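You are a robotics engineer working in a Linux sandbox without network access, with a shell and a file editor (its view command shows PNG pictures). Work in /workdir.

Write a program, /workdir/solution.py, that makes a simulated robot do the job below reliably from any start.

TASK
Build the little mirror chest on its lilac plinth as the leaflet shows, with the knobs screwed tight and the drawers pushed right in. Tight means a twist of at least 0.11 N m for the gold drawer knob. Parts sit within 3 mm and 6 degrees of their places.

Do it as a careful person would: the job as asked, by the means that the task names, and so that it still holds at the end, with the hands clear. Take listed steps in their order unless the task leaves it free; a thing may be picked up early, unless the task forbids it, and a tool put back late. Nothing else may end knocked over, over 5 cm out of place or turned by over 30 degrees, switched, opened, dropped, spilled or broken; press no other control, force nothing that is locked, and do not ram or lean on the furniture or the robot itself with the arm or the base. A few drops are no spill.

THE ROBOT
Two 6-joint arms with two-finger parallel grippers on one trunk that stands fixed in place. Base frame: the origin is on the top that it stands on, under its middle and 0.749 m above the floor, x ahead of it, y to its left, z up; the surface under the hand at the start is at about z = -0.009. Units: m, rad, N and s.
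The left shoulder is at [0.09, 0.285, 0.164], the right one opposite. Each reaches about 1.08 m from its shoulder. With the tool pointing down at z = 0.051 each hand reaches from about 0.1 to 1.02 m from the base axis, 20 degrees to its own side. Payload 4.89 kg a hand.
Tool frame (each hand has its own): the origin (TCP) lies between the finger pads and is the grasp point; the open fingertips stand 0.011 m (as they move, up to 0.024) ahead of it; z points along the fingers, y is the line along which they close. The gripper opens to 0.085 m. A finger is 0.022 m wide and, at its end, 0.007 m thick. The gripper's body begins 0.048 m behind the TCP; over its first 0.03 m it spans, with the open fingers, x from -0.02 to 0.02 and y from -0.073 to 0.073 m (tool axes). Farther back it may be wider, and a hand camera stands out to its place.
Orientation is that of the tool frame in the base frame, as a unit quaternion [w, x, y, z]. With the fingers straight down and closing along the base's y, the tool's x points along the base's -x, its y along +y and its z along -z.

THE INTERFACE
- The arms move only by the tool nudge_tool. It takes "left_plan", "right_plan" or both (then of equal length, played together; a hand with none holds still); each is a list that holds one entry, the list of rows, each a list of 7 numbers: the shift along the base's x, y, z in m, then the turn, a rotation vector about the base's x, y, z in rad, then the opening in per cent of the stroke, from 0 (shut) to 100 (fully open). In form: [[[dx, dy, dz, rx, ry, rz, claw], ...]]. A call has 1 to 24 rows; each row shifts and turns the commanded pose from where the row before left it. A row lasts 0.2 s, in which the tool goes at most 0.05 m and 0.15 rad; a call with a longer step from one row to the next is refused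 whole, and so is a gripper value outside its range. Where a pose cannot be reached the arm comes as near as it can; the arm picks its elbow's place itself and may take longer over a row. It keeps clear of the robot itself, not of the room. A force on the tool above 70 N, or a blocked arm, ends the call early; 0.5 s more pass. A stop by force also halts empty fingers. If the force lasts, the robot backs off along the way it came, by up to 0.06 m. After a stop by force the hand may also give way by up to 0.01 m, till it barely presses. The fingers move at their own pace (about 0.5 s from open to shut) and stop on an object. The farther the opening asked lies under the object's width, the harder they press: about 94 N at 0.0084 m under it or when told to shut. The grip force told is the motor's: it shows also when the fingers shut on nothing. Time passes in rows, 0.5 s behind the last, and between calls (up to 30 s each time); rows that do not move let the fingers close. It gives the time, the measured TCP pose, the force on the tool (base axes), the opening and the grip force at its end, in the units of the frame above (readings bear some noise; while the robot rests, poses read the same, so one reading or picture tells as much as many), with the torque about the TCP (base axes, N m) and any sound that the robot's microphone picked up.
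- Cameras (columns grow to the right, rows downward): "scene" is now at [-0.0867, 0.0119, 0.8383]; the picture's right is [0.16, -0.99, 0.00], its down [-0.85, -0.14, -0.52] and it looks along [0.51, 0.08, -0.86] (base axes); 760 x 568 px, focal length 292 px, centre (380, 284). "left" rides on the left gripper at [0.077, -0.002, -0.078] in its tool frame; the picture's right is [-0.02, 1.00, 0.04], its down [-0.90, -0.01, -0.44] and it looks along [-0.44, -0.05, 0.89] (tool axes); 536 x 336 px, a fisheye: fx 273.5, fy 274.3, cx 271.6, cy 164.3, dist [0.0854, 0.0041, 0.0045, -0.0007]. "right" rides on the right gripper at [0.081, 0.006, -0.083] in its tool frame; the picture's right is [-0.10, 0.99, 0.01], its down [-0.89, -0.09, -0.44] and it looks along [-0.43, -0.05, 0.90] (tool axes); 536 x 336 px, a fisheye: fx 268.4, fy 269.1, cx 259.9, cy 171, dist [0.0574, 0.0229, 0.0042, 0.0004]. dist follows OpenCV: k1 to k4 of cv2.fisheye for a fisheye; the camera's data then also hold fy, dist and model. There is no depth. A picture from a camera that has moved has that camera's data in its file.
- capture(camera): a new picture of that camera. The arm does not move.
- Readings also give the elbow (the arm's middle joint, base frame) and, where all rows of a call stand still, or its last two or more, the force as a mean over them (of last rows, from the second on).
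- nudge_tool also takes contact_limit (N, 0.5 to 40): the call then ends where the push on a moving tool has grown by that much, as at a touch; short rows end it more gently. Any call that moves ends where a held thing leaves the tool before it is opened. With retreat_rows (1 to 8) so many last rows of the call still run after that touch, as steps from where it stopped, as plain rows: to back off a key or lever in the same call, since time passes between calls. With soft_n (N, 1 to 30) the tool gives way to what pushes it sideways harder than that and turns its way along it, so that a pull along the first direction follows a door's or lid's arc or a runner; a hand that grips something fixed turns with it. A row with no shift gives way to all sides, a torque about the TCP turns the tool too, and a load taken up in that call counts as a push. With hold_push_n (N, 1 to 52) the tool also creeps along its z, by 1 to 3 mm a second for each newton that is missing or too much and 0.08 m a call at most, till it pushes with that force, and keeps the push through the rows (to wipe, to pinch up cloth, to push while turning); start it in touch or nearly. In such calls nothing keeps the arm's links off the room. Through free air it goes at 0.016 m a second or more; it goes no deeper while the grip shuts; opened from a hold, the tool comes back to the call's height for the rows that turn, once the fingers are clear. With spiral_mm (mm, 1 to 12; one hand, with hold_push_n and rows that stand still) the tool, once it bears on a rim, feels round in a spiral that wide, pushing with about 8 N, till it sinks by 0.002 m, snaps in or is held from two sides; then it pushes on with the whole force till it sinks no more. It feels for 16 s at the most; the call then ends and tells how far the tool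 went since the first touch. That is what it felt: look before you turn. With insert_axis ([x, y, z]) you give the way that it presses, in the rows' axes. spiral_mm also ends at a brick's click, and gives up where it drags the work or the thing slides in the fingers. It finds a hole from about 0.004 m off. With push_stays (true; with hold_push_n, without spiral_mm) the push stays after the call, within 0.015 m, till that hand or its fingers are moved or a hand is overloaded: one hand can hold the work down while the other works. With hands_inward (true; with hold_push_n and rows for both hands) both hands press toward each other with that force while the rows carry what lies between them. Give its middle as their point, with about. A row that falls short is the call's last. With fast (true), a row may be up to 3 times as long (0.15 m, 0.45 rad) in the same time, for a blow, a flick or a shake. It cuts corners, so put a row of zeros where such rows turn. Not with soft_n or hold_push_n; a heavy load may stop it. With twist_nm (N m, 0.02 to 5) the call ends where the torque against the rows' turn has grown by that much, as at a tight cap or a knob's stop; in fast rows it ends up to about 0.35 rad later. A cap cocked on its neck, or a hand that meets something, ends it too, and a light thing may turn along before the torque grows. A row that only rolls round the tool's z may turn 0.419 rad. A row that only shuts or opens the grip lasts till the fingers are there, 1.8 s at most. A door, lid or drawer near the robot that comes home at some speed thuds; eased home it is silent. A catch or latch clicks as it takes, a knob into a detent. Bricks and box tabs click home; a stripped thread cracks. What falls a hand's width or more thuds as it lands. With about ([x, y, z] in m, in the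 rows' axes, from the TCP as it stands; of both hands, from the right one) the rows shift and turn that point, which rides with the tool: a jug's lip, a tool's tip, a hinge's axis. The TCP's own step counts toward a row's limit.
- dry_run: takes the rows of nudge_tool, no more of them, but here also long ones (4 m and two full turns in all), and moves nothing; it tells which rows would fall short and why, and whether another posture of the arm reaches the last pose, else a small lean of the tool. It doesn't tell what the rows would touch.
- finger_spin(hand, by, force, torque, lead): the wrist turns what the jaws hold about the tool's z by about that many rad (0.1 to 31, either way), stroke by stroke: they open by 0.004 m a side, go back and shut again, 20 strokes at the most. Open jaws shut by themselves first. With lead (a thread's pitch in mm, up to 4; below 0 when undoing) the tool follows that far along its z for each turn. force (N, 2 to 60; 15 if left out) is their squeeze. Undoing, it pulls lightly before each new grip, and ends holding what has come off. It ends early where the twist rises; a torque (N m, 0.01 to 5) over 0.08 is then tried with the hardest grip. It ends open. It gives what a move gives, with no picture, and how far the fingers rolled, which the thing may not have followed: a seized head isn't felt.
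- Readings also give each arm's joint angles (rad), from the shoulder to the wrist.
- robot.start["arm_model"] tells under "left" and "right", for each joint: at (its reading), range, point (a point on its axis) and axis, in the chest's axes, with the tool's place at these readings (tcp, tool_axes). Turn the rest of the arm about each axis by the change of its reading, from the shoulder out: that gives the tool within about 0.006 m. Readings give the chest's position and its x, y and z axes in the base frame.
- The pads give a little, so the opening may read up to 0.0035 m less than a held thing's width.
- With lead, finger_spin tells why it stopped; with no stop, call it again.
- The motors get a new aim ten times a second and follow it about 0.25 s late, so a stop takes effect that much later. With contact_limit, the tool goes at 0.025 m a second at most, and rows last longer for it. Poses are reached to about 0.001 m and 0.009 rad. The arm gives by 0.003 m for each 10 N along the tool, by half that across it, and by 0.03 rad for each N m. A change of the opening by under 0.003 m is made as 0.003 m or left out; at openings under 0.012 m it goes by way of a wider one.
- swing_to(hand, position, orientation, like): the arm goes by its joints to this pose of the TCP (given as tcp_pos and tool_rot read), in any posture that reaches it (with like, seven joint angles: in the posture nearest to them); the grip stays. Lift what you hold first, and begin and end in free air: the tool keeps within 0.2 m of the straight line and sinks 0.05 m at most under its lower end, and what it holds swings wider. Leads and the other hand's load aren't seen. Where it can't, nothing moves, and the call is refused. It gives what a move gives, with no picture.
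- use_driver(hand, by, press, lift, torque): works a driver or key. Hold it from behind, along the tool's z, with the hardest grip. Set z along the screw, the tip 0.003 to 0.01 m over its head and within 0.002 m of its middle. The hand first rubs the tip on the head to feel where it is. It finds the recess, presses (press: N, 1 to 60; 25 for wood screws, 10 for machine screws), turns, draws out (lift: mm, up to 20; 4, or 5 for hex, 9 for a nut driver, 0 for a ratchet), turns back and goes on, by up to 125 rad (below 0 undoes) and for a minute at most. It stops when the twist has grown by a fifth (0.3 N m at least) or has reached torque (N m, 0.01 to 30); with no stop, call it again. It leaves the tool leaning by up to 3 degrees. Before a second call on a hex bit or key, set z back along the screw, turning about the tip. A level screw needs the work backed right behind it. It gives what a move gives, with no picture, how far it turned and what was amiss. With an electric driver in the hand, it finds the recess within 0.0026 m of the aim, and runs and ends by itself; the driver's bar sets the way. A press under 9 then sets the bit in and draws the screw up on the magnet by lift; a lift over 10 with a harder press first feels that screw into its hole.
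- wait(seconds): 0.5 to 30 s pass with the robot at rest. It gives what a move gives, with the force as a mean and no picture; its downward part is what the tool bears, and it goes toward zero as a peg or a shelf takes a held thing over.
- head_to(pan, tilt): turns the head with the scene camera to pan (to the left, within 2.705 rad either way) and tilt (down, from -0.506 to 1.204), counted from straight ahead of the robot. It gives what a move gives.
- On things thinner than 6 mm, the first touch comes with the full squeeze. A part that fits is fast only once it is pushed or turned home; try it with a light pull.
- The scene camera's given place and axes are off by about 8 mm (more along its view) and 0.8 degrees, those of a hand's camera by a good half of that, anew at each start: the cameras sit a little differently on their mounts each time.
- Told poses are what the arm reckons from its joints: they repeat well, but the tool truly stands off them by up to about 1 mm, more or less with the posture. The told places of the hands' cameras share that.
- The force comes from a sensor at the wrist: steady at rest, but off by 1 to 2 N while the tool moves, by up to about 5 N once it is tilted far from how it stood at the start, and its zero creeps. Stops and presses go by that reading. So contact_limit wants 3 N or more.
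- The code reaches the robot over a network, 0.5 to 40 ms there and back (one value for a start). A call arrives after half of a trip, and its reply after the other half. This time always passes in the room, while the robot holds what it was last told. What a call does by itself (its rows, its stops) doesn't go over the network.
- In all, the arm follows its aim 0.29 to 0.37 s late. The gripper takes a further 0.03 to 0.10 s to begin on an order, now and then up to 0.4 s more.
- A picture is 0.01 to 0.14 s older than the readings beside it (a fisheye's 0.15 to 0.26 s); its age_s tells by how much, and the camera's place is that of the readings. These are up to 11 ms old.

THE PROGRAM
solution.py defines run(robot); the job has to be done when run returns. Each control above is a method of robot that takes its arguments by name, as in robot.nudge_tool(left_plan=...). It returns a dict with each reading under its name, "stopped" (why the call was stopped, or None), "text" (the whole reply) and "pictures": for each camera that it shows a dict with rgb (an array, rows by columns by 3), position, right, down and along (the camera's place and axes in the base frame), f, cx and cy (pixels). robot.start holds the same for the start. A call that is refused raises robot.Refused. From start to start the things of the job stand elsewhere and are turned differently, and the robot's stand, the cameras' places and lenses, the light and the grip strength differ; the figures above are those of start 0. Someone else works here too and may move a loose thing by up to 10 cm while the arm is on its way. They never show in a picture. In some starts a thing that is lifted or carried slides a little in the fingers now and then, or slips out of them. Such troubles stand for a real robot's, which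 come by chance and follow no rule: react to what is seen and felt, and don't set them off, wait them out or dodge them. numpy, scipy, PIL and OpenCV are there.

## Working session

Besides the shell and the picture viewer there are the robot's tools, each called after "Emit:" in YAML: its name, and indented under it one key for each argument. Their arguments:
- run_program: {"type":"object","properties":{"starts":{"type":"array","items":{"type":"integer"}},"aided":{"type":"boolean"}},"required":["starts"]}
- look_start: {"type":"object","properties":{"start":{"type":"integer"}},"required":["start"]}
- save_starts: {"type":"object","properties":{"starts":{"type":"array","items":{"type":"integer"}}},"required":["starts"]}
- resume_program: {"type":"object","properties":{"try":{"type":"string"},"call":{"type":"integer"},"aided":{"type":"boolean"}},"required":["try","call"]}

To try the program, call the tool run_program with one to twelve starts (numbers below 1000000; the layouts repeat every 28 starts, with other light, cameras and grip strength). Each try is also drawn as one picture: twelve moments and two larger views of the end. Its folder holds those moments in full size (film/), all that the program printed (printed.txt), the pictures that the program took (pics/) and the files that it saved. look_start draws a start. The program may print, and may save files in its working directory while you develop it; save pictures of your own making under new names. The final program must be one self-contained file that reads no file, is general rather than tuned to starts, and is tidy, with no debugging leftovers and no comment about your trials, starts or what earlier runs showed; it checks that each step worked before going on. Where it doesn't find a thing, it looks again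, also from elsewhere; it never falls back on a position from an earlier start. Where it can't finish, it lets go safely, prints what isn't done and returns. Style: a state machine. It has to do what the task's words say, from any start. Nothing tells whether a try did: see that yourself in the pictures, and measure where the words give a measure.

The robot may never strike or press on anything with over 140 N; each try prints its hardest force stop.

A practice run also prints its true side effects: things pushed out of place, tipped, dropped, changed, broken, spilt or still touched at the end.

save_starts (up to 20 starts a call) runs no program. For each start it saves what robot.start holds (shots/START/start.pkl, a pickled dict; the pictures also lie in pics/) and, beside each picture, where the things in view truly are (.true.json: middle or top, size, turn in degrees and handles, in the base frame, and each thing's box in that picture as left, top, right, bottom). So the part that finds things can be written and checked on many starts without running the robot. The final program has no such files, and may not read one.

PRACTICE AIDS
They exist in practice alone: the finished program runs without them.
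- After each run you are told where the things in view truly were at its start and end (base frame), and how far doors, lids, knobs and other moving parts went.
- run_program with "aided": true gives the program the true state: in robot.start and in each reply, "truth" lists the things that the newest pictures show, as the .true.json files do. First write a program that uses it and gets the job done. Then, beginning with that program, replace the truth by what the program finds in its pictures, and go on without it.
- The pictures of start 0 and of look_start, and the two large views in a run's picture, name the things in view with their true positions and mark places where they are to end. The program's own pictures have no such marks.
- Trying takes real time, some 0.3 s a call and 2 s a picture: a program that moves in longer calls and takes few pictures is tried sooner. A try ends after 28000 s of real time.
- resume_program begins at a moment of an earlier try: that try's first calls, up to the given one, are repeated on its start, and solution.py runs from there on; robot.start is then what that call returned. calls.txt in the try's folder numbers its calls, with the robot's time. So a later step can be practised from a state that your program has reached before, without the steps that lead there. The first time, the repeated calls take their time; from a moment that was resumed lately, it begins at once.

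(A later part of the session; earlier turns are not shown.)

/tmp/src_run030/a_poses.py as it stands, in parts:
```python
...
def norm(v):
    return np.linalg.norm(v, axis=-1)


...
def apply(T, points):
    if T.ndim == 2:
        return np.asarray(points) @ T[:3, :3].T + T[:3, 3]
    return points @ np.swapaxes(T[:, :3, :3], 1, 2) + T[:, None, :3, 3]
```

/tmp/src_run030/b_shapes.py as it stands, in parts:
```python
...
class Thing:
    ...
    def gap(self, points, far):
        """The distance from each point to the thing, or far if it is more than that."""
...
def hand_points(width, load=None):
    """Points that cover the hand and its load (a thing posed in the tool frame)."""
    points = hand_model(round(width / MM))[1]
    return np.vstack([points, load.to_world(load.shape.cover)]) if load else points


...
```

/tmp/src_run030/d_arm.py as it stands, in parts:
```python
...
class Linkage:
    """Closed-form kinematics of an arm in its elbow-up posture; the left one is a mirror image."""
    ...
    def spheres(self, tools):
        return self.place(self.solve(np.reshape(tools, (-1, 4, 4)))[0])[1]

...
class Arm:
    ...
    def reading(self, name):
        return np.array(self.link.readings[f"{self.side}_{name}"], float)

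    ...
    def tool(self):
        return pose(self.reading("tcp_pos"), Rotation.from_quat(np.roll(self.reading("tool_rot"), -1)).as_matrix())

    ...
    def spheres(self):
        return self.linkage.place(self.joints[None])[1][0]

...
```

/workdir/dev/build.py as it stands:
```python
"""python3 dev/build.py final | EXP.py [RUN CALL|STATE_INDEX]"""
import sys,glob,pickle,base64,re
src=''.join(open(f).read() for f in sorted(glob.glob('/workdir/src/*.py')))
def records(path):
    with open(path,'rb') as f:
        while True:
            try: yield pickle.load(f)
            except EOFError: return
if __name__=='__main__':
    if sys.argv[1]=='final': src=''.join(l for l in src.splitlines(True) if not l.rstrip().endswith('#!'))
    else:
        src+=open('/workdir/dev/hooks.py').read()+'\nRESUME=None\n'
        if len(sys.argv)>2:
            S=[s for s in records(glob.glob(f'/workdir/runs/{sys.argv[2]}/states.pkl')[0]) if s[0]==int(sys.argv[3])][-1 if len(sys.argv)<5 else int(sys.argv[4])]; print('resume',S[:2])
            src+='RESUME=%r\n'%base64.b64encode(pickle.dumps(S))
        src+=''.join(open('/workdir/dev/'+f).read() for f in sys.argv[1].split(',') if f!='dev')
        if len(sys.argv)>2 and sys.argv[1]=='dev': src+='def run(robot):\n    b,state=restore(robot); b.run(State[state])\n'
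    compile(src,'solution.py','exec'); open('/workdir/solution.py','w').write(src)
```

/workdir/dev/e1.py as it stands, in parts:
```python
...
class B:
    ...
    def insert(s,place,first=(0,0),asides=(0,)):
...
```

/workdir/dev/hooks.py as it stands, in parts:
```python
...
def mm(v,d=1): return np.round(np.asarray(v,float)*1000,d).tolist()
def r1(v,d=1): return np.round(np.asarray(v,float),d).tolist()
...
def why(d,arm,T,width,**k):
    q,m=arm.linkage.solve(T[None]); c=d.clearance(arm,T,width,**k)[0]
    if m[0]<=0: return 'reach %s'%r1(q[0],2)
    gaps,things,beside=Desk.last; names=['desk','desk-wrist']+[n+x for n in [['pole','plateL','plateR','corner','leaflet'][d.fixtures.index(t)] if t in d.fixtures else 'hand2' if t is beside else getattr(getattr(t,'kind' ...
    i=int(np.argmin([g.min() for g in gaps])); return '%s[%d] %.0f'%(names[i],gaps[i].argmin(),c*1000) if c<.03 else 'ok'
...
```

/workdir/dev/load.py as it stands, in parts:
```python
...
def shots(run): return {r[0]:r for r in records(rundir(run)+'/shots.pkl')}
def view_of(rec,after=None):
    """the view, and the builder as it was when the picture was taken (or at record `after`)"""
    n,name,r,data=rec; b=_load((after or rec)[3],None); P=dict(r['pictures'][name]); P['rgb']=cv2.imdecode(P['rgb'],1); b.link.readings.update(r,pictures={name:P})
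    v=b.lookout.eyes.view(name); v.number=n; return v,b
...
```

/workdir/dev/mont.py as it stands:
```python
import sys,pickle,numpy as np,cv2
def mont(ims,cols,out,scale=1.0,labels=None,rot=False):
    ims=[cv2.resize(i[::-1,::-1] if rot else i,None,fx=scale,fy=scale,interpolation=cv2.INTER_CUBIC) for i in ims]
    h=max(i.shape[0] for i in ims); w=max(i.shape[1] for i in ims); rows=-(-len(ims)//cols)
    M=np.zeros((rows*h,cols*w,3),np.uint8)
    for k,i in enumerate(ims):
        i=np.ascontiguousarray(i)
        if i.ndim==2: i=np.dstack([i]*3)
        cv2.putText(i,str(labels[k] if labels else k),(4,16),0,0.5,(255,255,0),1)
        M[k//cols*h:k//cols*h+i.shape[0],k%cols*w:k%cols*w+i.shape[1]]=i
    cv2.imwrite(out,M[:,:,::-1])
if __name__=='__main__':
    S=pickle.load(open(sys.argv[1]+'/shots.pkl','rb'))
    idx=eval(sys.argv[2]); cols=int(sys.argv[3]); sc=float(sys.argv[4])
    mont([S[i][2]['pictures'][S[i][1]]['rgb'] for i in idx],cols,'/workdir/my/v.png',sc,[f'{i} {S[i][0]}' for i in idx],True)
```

View /workdir/my/v.png

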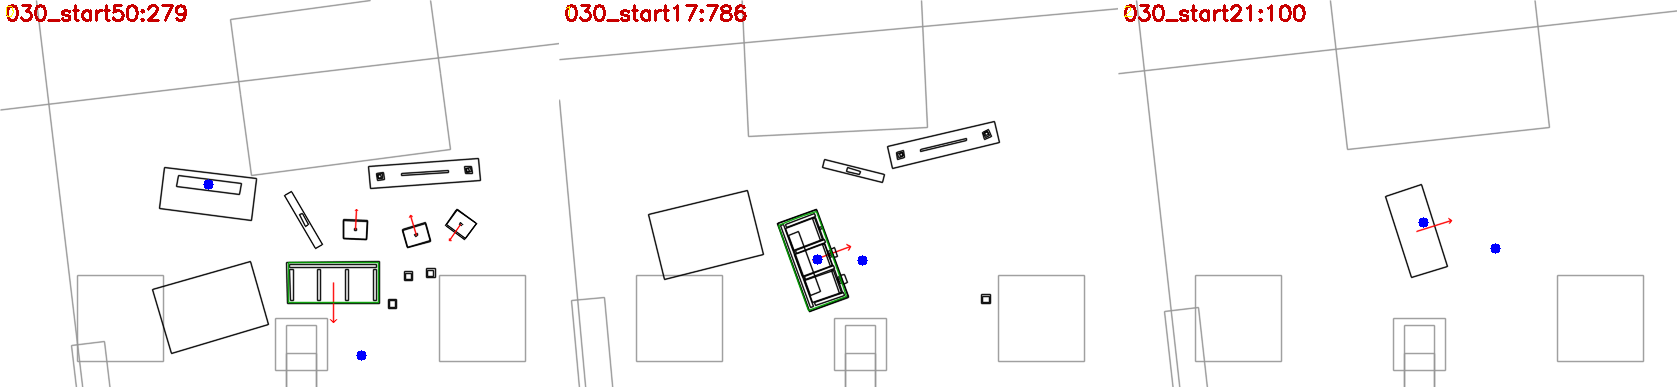

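View /workdir/runs/030_start50/film.png

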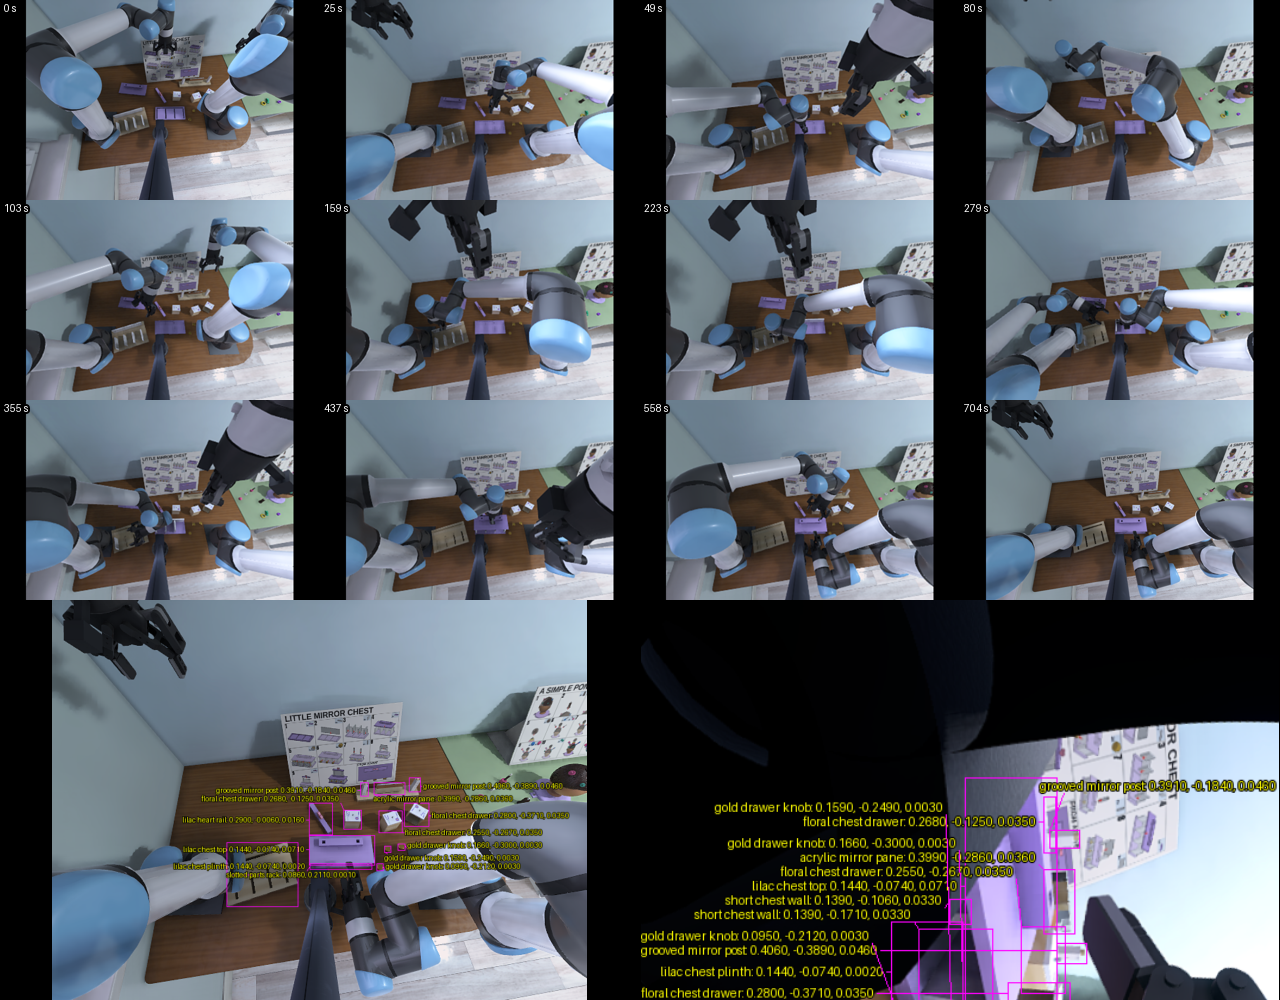

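```bash
cd /workdir; sed -n '271,275p' runs/030_start50/calls.txt | cut -c1-200; cat > /tmp/t.py <<'EOF'
import sys; sys.path.insert(0,'/workdir/dev')
from load import *
S=shots('030_start50'); ims=[]
for n in (271,275,279,284,298):
    v,b=view_of(S[n]); R=b.desk.arms[1]; d=b.desk
    print(n,r1(R.joints,2),mm(R.tool[:3,3],0),r1(R.tool[:3,2],2),r1(R.tool[:3,0],2),mm(R.width),r1(R.force),r1(R.reading('moment'),2),why(d,R,R.tool,R.width),why(d,R,R.tool,.085))
    P=apply(R.tool,hand_points(R.width)); g=d.fixtures[0].gap(P,1.); print('   pole',mm(g.min()),mm(P[g.argmin()],0), 'self',mm((norm(P[:,None]-R.spheres[:23])-Linkage.RADII[:23]).min(0),0))
EOF
python3 /tmp/t.py | cut -c1-260
```

```text
271 436.8 s capture
272 442.7 s nudge_tool
273 443.8 s nudge_tool
274 444.8 s wait
275 444.8 s capture
271 [1.4, -0.35, 1.2, 0.9, 1.57, 0.0] [-26.0, -140.0, 585.0] [0.01, 0.05, -1.0] [-0.17, -0.98, -0.05] 14.9 [0.4, 0.2, 0.0] [-0.03, 0.08, -0.02] ok ok
   pole 44.5 [-34.0, -79.0, 666.0] self [511.0, 459.0, 409.0, 407.0, 404.0, 384.0, 358.0, 338.0, 313.0, 289.0, 272.0, 263.0, 253.0, 257.0, 269.0, 255.0, 221.0, 191.0, 161.0, 135.0, 116.0, 108.0, 112.0]
275 [1.97, -0.05, 2.57, 2.4, 2.66, -2.36] [20.0, -117.0, 148.0] [0.84, 0.29, -0.46] [-0.0, 0.84, 0.54] 69.6 [2.7, 18.2, -2.8] [-1.2, 0.18, -0.57] pole[0] 12 pole[0] 12
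   pole 12.0 [-45.0, -47.0, 217.0] self [193.0, 172.0, 165.0, 180.0, 200.0, 215.0, 230.0, 247.0, 270.0, 300.0, 333.0, 370.0, 401.0, 387.0, 380.0, 356.0, 312.0, 269.0, 225.0, 182.0, 139.0, 96.0, 53.0]
279 [1.97, -0.04, 2.58, 2.44, 2.67, -2.35] [20.0, -117.0, 145.0] [0.84, 0.3, -0.45] [0.0, 0.83, 0.56] 68.6 [9.6, 14.2, -33.1] [1.22, -0.2, 0.09] pole[0] 14 pole[0] 14
   pole 13.7 [-45.0, -49.0, 216.0] self [191.0, 171.0, 165.0, 179.0, 199.0, 215.0, 230.0, 245.0, 269.0, 298.0, 332.0, 369.0, 399.0, 386.0, 379.0, 355.0, 312.0, 268.0, 225.0, 181.0, 138.0, 95.0, 53.0]
284 [1.94, 0.01, 2.59, 2.52, 2.66, -2.42] [28.0, -112.0, 136.0] [0.84, 0.29, -0.46] [0.0, 0.84, 0.54] 79.5 [7.5, 20.1, -35.0] [0.75, -0.6, -0.38] pole[0] 6 pole[0] 6
   pole 6.5 [-37.0, -41.0, 205.0] self [190.0, 172.0, 167.0, 181.0, 202.0, 217.0, 229.0, 244.0, 267.0, 296.0, 329.0, 366.0, 396.0, 384.0, 376.0, 352.0, 309.0, 266.0, 222.0, 179.0, 136.0, 93.0, 52.0]
298 [1.85, 0.2, 2.49, 2.41, 2.74, -2.46] [55.0, -84.0, 106.0] [0.91, 0.15, -0.38] [-0.02, 0.94, 0.33] 84.2 [1.2, 24.9, -35.4] [-0.41, -1.48, -0.49] reach [1.85, 0.21, 2.49, 2.41, 2.74, -2.46] reach [1.85, 0.21, 2.49, 2.41, 2.74, -2.46]
   pole -30.5 [-53.0, -5.0, 164.0] self [208.0, 196.0, 196.0, 213.0, 233.0, 241.0, 250.0, 265.0, 282.0, 306.0, 336.0, 369.0, 396.0, 378.0, 370.0, 346.0, 302.0, 259.0, 216.0, 173.0, 130.0, 88.0, 47.0]
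```

```bash
cd /workdir; wc -l src/*.py; cat src/a_poses.py src/b_shapes.py src/c_parts.py
```

```text
   113 src/a_poses.py
   211 src/b_shapes.py
   201 src/c_parts.py
   209 src/d_arm.py
   170 src/e_desk.py
   282 src/f_views.py
   194 src/g_search.py
   264 src/h_plans.py
   317 src/i_lookout.py
   398 src/j_skills.py
   199 src/k_builder.py
  2558 total
"""Build the little mirror chest in the order of its leaflet.

The parts are found by colour and outline and located by fitting their edges in
the pictures of the hand cameras. Grasps and paths are planned against a model
of the desk. A state machine fetches, fits and checks one part after the other.
"""
import contextlib
import copy
import enum
import functools
import heapq
import itertools
from collections import namedtuple

import cv2
import numpy as np
from scipy import ndimage, spatial
from scipy.sparse import csgraph
from scipy.spatial.transform import Rotation

MM = 0.001
DEG = np.pi / 180
EX, EY, EZ = np.eye(3)
SIDES = ("left", "right")
CORNERS = np.array(list(itertools.product((-1, 1), repeat=3)))


class Trouble(Exception):
    """A step did not work out; the state machine decides how to go on."""


# ------------------------------------------------------------------ poses (4 x 4, often stacked)

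def norm(v):
    return np.linalg.norm(v, axis=-1)


def dot(a, b):
    return (a * b).sum(-1)


def unit(v):
    v = np.asarray(v, float)
    return v / np.maximum(norm(v), 1e-12)[..., None]


def heading(angle):
    """The level direction at that angle from the x axis."""
    return np.stack([np.cos(angle), np.sin(angle), np.zeros_like(angle, float)], -1)


def pose(position=(0, 0, 0), axes=np.eye(3)):
    position, axes = np.asarray(position, float), np.asarray(axes, float)
    T = np.zeros(np.broadcast_shapes(position.shape[:-1], axes.shape[:-2]) + (4, 4))
    T[..., :3, :3], T[..., :3, 3], T[..., 3, 3] = axes, position, 1
    return T


def facing(position, y, z):
    """The pose whose z axis is z and whose y axis is as near to y as may be."""
    z = unit(z)
    x = unit(np.cross(y, z))
    return pose(position, np.stack(np.broadcast_arrays(x, np.cross(z, x), z), -1))


def turned(vector, about=(0, 0, 0)):
    """A turn by a rotation vector about a point."""
    axes = Rotation.from_rotvec(vector).as_matrix()
    about = np.asarray(about, float)
    return pose(about - axes @ about, axes)


def moved(step):
    """The pose that a shift and a rotation vector (six numbers) stand for."""
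    step = np.asarray(step, float)
    return pose(step[..., :3], Rotation.from_rotvec(step[..., 3:]).as_matrix())


def step_between(a, b):
    """The shift and the rotation vector, in the outer axes, that lead from pose a to pose b."""
    turn = Rotation.from_matrix(b[..., :3, :3] @ np.swapaxes(a[..., :3, :3], -1, -2))
    return np.concatenate([b[..., :3, 3] - a[..., :3, 3], turn.as_rotvec()], -1)


def apart(a, b):
    """The distance and the angle between two poses."""
    step = step_between(a, b)
    return norm(step[..., :3]), norm(step[..., 3:])


def between(a, b, count):
    """Evenly spaced poses on the straight way from a (left out) to b."""
    steps = np.arange(1, count + 1)[:, None] / count * step_between(a, b)
    return pose(a[:3, 3] + steps[:, :3], moved(steps)[:, :3, :3] @ a[:3, :3])


def scaled(T, scale):
    return pose(T[:3, 3] * scale, T[:3, :3])


def levelled(T, height):
    """The nearest upright pose at that height."""
    return facing((*T[:2, 3], height), T[:3, 1], EZ)


def inverse(T):
    return np.linalg.inv(T)


def apply(T, points):
    if T.ndim == 2:
        return np.asarray(points) @ T[:3, :3].T + T[:3, 3]
    return points @ np.swapaxes(T[:, :3, :3], 1, 2) + T[:, None, :3, 3]


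# ------------------------------------------------------------------ shapes

Solid = namedtuple("Solid", "colour low high round")


def box(colour, x, y, z):
    """A block in mm; each extent is a (from, to) pair or a centred length."""
    low, high = np.array([(-e / 2, e / 2) if np.isscalar(e) else sorted(e) for e in (x, y, z)]).T
    return Solid(colour, low * MM, high * MM, False)


def disc(colour, diameter, z):
    return box(colour, diameter, diameter, z)._replace(round=True)


class Shape:
    """Blocks and upright cylinders, less those of the colour "hole", with points on their
    edges and faces. The clarity is less than one if it mirrors its background, which hides edges."""

    def __init__(self, solids, spacing=3 * MM, rounding=0.0, clarity=1.0):
        self.solids, self.rounding, self.clarity = solids, rounding, clarity
        self.colours = np.array([solid.colour for solid in solids])
        self.middles = np.array([(solid.low + solid.high) / 2 for solid in solids])
        self.halves = np.array([(solid.high - solid.low) / 2 for solid in solids])
        self.round = np.array([solid.round for solid in solids])
        self.full = self.colours != "hole"
        self.low = (self.middles - self.halves)[self.full].min(0)
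        self.high = (self.middles + self.halves)[self.full].max(0)
        self.middle, self.radius = (self.low + self.high) / 2, norm(self.high - self.low) / 2
        if spacing:
            self.sample_edges(spacing)
            self.sample_faces(1.5 * spacing)
            self.corners = (self.middles[:, None] + self.halves[:, None] * CORNERS)[~self.round].reshape(-1, 3)
            self.cover = np.vstack([self.corners, self.edge_points[::3]])

    def gaps(self, points):
        """The signed distance from each point to each solid."""
        q = np.abs(points[..., None, :] - self.middles)
        if self.round.any():
            q[..., 0] = np.where(self.round, np.hypot(q[..., 0], q[..., 1]), q[..., 0])
            q[..., 1] *= ~self.round
        q -= self.halves
        return norm(np.maximum(q, 0)) + np.minimum(q.max(-1), 0)

    def contains(self, points):
        inside = self.gaps(points) < 0
        return inside[..., self.full].any(-1) & ~inside[..., ~self.full].any(-1)

    def blocks(self, eye, points):
        """Whether the shape lies between the eye and each point."""
        halves = self.halves[self.full]
        start = (eye - self.middles[self.full]) / halves
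        ray = (points - eye)[:, None] / halves
        ray[np.abs(ray) < 1e-9] = 1e-9
        near = ((-np.sign(ray) - start) / ray).max(2)
        far = ((np.sign(ray) - start) / ray).min(2)
        if self.round.any():
            a, b = dot(ray[..., :2], ray[..., :2]), dot(ray[..., :2], start[:, :2])
            square = b * b - a * (dot(start[:, :2], start[:, :2]) - 1)
            root = np.where(self.round[self.full], np.sign(square) * np.abs(square) ** 0.5, np.inf)
            near, far = np.maximum(near, (-b - root) / a), np.minimum(far, (-b + root) / a)
        return ((near < far) & (far > 0) & (near < 1)).any(1)

    def sample_edges(self, spacing):
        """Points on the outer edges, with each edge's direction and its two faces' normals."""
        samples = []
        for middle, half, is_round in zip(self.middles, self.halves, self.round):
            if is_round:
                rays = heading(np.linspace(0, 2 * np.pi, 8 + int(6 * half[0] / spacing))[1:])
                samples += [(middle + half * (ray + end * EZ), ray, EZ)
                            for ray in rays for end in (-1, 1)]
                continue
            for k, (i, j) in itertools.product(range(3), itertools.product((-1, 1), repeat=2)):
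                along, u, v = np.roll(np.eye(3), -k, 0)
                count = max(1, round(2 * half[k] / spacing))
                samples += [(middle + half * (share * along + i * u + j * v), u, v)
                            for share in (np.arange(count) + 0.5) * 2 / count - 1]
        points, u, v = np.moveaxis(np.array(samples), 1, 0)
        around = np.stack([u + v, u - v, -u - v, v - u], 1)
        filled = self.contains(points[:, None] + around * 0.05 * MM)
        keep = (filled.sum(1) == 1) & (self.colour_at(points) != "pink")
        out = -(around * filled[..., None]).sum(1)
        self.edge_points, self.edge_ways = points[keep], np.cross(u, v)[keep]
        self.edge_faces = np.stack([w * dot(w, out)[:, None] for w in (u, v)], 1)[keep]

    def sample_faces(self, spacing):
        """Points just off the outer faces, with their colours."""
        faces = []
        for middle, half, is_round in zip(self.middles, self.halves, self.round):
            counts = np.ceil(2 * half / spacing).astype(int)
            for k, end in itertools.product(range(3), (-1, 1)):
                shares = [(np.arange(n) + 0.5) * 2 / n - 1 for n in counts]
                shares[k] = [end]
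                grid = np.array(list(itertools.product(*shares)))
                out = np.tile(end * np.eye(3)[k], (len(grid), 1))
                if is_round:
                    grid[:, :2] = unit(grid[:, :2]) * np.abs(grid[:, :2]).max(1, keepdims=True)
                    out = out if k == 2 else unit(grid * [1, 1, 0])
                points, lift = middle + half * grid, out * 0.05 * MM
                faces.append((points + lift)[self.contains(points - lift) & ~self.contains(points + lift)])
        self.face_points = np.vstack(faces)
        self.face_colours = self.colour_at(self.face_points)

    def colour_at(self, points):
        return self.colours[self.full][self.gaps(points)[:, self.full].argmin(1)]

    def outline(self, eye):
        """The edges and the cylinders' contours as seen from the eye: points where they appear,
        points just off the surface there, their directions, and the way out across a silhouette."""
        views = dot(self.edge_faces, (eye - self.edge_points)[:, None])
        crease = (views > 0).all(1, keepdims=True)
        shares = unit(np.where(crease, 1, np.abs(views[:, ::-1])))
        out = self.edge_faces.sum(1)
        parts = [(self.edge_points + self.rounding * ((shares - 1)[..., None] * self.edge_faces).sum(1),
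                  self.edge_points + out * 0.02 * MM, self.edge_ways, out * ~crease)]
        for middle, half in zip(self.middles[self.round], self.halves[self.round]):
            x, y = (eye - middle)[:2]
            swing = np.arccos(min(1, half[0] / np.hypot(x, y)))
            out = heading(np.arctan2(y, x) + np.repeat([-swing, swing], 4))
            points = middle + half * (out + np.tile([-0.6, -0.2, 0.2, 0.6], 2)[:, None] * EZ)
            parts.append((points, points + out * 0.02 * MM, np.tile(EZ, (8, 1)), out))
        return map(np.vstack, zip(*parts))


class Thing:
    """A shape at some pose and scale."""

    def __init__(self, shape, where, scale=1.0):
        self.shape, self.pose, self.scale = shape, where, scale

    def at(self, x=0, y=0, z=0):
        """The thing's frame, shifted by mm of its drawing."""
        return self.pose @ pose(np.array([x, y, z]) * MM * self.scale)

    def placed(self, where):
        """A copy of the thing at another pose."""
        other = copy.copy(self)
        other.pose = where
        return other

    def to_world(self, points):
        return apply(self.pose, points * self.scale)

    def to_own(self, points):
        return (points - self.pose[:3, 3]) @ self.pose[:3, :3] / self.scale

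    @property
    def middle(self):
        return self.to_world(self.shape.middle)

    def gap(self, points, far):
        """The distance from each point to the thing, or far if it is more than that."""
        own = self.to_own(points)
        margin = far / self.scale
        near = ((own > self.shape.low - margin) & (own < self.shape.high + margin)).all(-1)
        gap = np.full(near.shape, far)
        if near.any():
            gap[near] = self.shape.gaps(own[near])[:, self.shape.full].min(1) * self.scale
        return np.minimum(gap, far)

    def hides(self, eye, points):
        hidden = norm(np.cross(unit(points - eye), self.middle - eye)) < self.shape.radius * self.scale
        if hidden.any():
            hidden[hidden] = self.shape.blocks(self.to_own(eye), self.to_own(points[hidden]))
        return hidden


def move_all(things, move):
    for thing in things:
        thing.pose = move @ thing.pose


def fingertip(width):
    """How far the fingertips stand ahead of the TCP at that opening."""
    return np.sqrt(0.0575 ** 2 - (width / 2 - 0.0057) ** 2) - 0.033


def finger_solids(width):
    """Both fingers with their links, in the tool frame."""
    y, z = width / 2 / MM, fingertip(width) / MM
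    blocks = [(22, y, y + 8, z - 38, z), (22, y + 6, y + 14, z - 38, z - 15),
              (28, y + 2, y + 22, z - 45, z - 28), (40, y + 1, y + 15, z - 58, z - 38),
              (28, y + 15, y + 32, z - 58, z - 39), (40, 0, y + 8, -75, z - 56),
              (24, y + 18, y / 2 + 52, z - 72, z - 54), (24, 30, y / 4 + 62, -94, z - 70)]
    return [box("black", wide, (side * inner, side * outer), (back, front))
            for wide, inner, outer, back, front in blocks for side in (1, -1)]


HAND_BODY = [disc("black", 80, (-150, -66)), box("black", (36, 96), 36, (-108, -66)),
             box("black", (-62, -36), 36, (-108, -78))]


@functools.lru_cache(maxsize=None)
def hand_model(width_mm):
    """The hand's shape at that opening and points that cover it."""
    shape = Shape(finger_solids(width_mm * MM) + HAND_BODY, 5 * MM)
    points = np.vstack([shape.corners, shape.edge_points, shape.face_points])
    cell = np.where(points[:, 2:] > -0.015, 4.5 * MM, 13 * MM)
    return shape, points[np.unique(np.round(points / cell) * cell, axis=0, return_index=True)[1]]


def hand_points(width, load=None):
    """Points that cover the hand and its load (a thing posed in the tool frame)."""
    points = hand_model(round(width / MM))[1]
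    return np.vstack([points, load.to_world(load.shape.cover)]) if load else points


def hand_at(tool, width):
    return Thing(hand_model(round(width / MM))[0], tool)


# ------------------------------------------------------------------ the kit, in mm at scale 1

WALL_XS, BAY_XS, POST_XS = (-94.5, -31.5, 31.5, 94.5), (-63, 0, 63), (-56, 56)


def slots(z):
    return [box("hole", 197, (33.5, 41.5), z)] + [box("hole", (x - 4, x + 4), (-40.5, 30.5), z) for x in WALL_XS]


PLINTH = Shape([box("lilac", 209.7, 93.7, (3.2, 16)), *slots((9, 16))])
LONG_WALL = Shape([box("white", 196, 7, (0, 57))], rounding=1.3 * MM)
SHORT_WALL = Shape([box("white", 7, 70, (0, 57))], 2 * MM, 1.3 * MM)
TOP = Shape([box("lilac", 209.7, 93.8, (0, 8)), box("lilac", 143.8, (8.1, 31.9), (8, 26)), *slots((0, 4))]
            + [box("hole", (x - 5.45, x + 5.45), (14.55, 25.45), (13, 26)) for x in POST_XS])
DRAWER = Shape([box("wood", 53, (-22, 19), (0, 71)), box("white", 54, 44, (66, 72)),
                disc("steel", 5, (72, 80)), box("hole", 47, (-19, 19), (3, 66))], 2 * MM, 0.4 * MM)
KNOB = Shape([disc("gold", 20.3, (7, 17.8)), disc("gold", 14.7, (0, 7))], 1.5 * MM, 1.5 * MM, 0.75)
POST = Shape([box("white", 16, 16, (12, 84)), box("hole", (2, 8), 6.2, (12, 84)),
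              box("wood", (-6, 1), 7, (84, 91)), box("wood", 10, 10, (0, 12))], 2 * MM, 0.5 * MM)
PANE = Shape([box("mirror", 107, 5, (0, 71))], rounding=0.6 * MM, clarity=0.9)
RAIL = Shape([box("lilac", 140, 18, (0, 16)), box("pink", 30, 8, (16, 41.6))], rounding=0.5 * MM)

Kind = namedtuple("Kind", "name shape twins grips tips depth short", defaults=[0.0])
Kind.__doc__ = """A sort of part.

twins: the turns after which it is the same; tips: its points that enter the seat first;
depth: how far they go in; short: how far before its place the hand has to let go.
"""
Grip = namedtuple("Grip", "site width depth tilt cost")
TILTS = (0, 15, -15, 30, -30, 45, -45)


def grips(site, closing, width, depth, tilts=TILTS, flips=(1, -1), pointing=-EZ, cost=0.0):
    """Ways to pinch a part at a site, with the fingers reaching that deep past it (all in mm).

    The fingers point as given, turned about the closing line by each of the tilts (degrees).
    """
    return [Grip(facing(np.array(site) * MM, flip * closing, turned(closing * tilt * DEG)[:3, :3] @ pointing),
                 width * MM, depth * MM, tilt * DEG, cost + abs(tilt - tilts[0]) / 15)
            for tilt in tilts for flip in flips]


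def twins(shape, *axes, steps=2):
    return [pose()] + [turned(axis * 2 * np.pi * k / steps, shape.middle) for axis in axes for k in range(1, steps)]


def tips(xs, ys):
    return np.array(list(itertools.product(xs, ys, [0]))) * MM


KINDS = {kind.name: kind for kind in (
    Kind("top", TOP, twins(TOP), grips((0, 20, 26), EY, 24, 15, TILTS[:5]),
         np.vstack([tips(WALL_XS, (-40, 30)), tips((-98, 98), [37.5])]), 4 * MM),
    Kind("long wall", LONG_WALL, twins(LONG_WALL, EX, EY, EZ), grips((0, 0, 57), EY, 7, 28),
         tips((-98, 98), [0]), 7 * MM),
    Kind("short wall", SHORT_WALL, twins(SHORT_WALL, EX, EY, EZ), grips((0, 0, 57), EX, 7, 28),
         tips([0], (-35, 35)), 7 * MM),
    Kind("drawer", DRAWER, twins(DRAWER),
         grips((0, 0, 69), -EX, 54, 16, (45, 35, 55, 25, 65)) + grips((0, 0, 69), EX, 54, 16, TILTS[:3])
         + grips((0, 0, 69), EY, 44, 12, TILTS[:3]),
         tips((-26.5, 26.5), [0]), 74 * MM, 28 * MM),
    Kind("pane", PANE, twins(PANE, EX, EY, EZ), grips((0, 0, 71), EY, 5, 28),
         tips((-53.5, 53.5), [0]), 72 * MM),
    Kind("rail", RAIL, twins(RAIL, EZ), grips((0, 0, 16), EY, 18, 13, TILTS[:5]),
         tips((-58.5, 58.5), [0]), 7 * MM),
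    Kind("post", POST, twins(POST), grips((0, 0, 84), EY, 16, 28) + grips((0, 0, 84), EX, 16, 28),
         tips((-5, 5), (-5, 5)), 12 * MM),
    Kind("knob", KNOB, twins(KNOB, EZ, steps=12),
         grips((0, 0, 18), EX, 21, 15.3, (55, 45), [1]) + grips((0, 0, 18), EX, 21, 15, [0], [1]),
         tips([0], [0]), 8 * MM, 5 * MM))}
DRAWER_PUSHES = grips((0, -14, 72), -EX, 31, 0, (45, 35, 55))


class Part(Thing):
    """A part of the kit."""

    def __init__(self, kind, where, scale):
        super().__init__(kind.shape, where, scale)
        self.kind = kind

    @property
    def twins(self):
        return np.array([scaled(twin, self.scale) for twin in self.kind.twins])

    @property
    def upright(self):
        return (self.pose @ self.twins)[:, 2, 2].max() > np.cos(5 * DEG)

    @property
    def ups(self):
        """The part's own directions that may point up, less those that are like another."""
        ups = []
        for up in (EZ, EX, EY, -EX, -EY, -EZ):
            if all((self.twins[:, :3, :3] @ up @ other).max() < 0.9 for other in ups):
                ups.append(up)
        return ups

    @property
    def rests(self):
        """The poses in which the part can lie at height zero, the upright one first."""
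        turns = [inverse(facing((0, 0, 0), np.roll(up, -1), up)) for up in self.ups]
        return [pose(-EZ * apply(turn, self.shape.cover)[:, 2].min() * self.scale) @ turn for turn in turns]

    @property
    def all_grips(self):
        """The grips with which the part can be fitted, and dearer ones on its main block from every side."""
        middle, half, found = self.shape.middles[0] / MM, self.shape.halves[0] / MM, list(self.kind.grips)
        for up, closing in itertools.product(self.ups, np.eye(3)):
            height, width = 2 * half @ np.abs(up), 2 * half @ closing
            if not up @ closing and width < 75:
                for aside, depth in itertools.product((0, -0.6, 0.6), {min(height - 1.3, most) for most in (13, 24)}):
                    site = middle + half * (up + aside * np.cross(up, closing))
                    found += grips(site, closing, width, depth, (0, 30, -30, 45, -45, 58, -58), pointing=-up,
                                   cost=3 + abs(aside) * norm(half) / 25)
        return found

    def can_rest(self, rest, grip):
        """Whether the hand points down and clears the desk when it holds the part so in that pose."""
        tools = rest @ self.twins @ self.tool_for(grip)
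        tools = tools[tools[:, 2, 2] < -0.3]
        return (apply(tools, hand_points(grip.width * self.scale))[..., 2].min(1) > MM).any()

    def tool_for(self, grip):
        """The tool's pose in the part's frame."""
        reach = (grip.depth * self.scale - 11 * MM * abs(np.sin(grip.tilt))) / np.cos(grip.tilt)
        return scaled(grip.site, self.scale) @ pose(EZ * (reach - fingertip(grip.width * self.scale)))


RACKS = {Shape([box("wood", 230, 150, (0, 14))]):
         [("long wall", 0, -54.7)] + [("short wall", x, 27.2) for x in (-84, -28, 28, 84)],
         Shape([box("wood", 250, 50, (0, 14))]): [("pane", 0, 0), ("post", -100, 0), ("post", 100, 0)]}


def full_rack(shape, scale):
    """A rack, followed by the parts that come in it."""
    rack = Thing(shape, pose(), scale)
    return [rack] + [Part(KINDS[name], rack.at(x, y, 5), scale) for name, x, y in RACKS[shape]]


class Place:
    """Where a part belongs, in the plinth's frame. It goes in against its own z axis.

    A knob's place has that of its drawer as its host.
    """

    def __init__(self, kind, position, y=EY, z=EZ):
        self.kind, self.pose = KINDS[kind], facing(np.array(position) * MM, y, z)
        self.part, self.host, self.fault, self.pushes = None, None, None, 0


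class Chest:
    """The plinth and the places on it, in the order of the leaflet."""

    def __init__(self, plinth):
        self.plinth = plinth
        self.places = [Place("long wall", (0, 37.5, 9)),
                       *(Place("short wall", (x, -5, 9)) for x in WALL_XS),
                       Place("top", (0, 0, 62)),
                       *(Place("drawer", (x, 34, 38), EZ, -EY) for x in BAY_XS),
                       *(Place("knob", (x, -38, 38), EZ, -EY) for x in BAY_XS),
                       *(Place("post", (x, 20, 76), -np.sign(x) * EY) for x in POST_XS),
                       Place("pane", (0, 20, 88)),
                       Place("rail", (0, 20, 160))]
        for knob, drawer in zip(self.named("knob"), self.named("drawer")):
            knob.host = drawer

    @property
    def scale(self):
        return self.plinth.scale

    @property
    def things(self):
        return [self.plinth] + [place.part for place in self.places if place.part]

    @property
    def open(self):
        return [place for place in self.places if not place.part]

    def named(self, name):
        return [place for place in self.places if place.kind.name == name]

    def goal(self, place):
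        return self.plinth.pose @ scaled(place.pose, self.scale)

    def standing_out(self, place):
        return (inverse(self.goal(place)) @ place.part.pose)[2, 3]

    def model(self, place):
        """A part as it is to sit in its place."""
        return Part(place.kind, self.goal(place), self.scale)

    def mouths(self, place):
        """The points where a part's tips enter, and the things that these lie on."""
        points = apply(scaled(place.pose, self.scale), (place.kind.tips + EZ * place.kind.depth) * self.scale)
        frames = [pose()] + [scaled(other.pose, self.scale) for other in self.places if other.part]
        things = self.things
        nearest = np.argmin([thing.gap(apply(self.plinth.pose, points), 1.0) for thing in things], 0)
        return (np.array([apply(things[k].pose @ inverse(frames[k]), point) for k, point in zip(nearest, points)]),
                [things[k] for k in set(nearest)])
```

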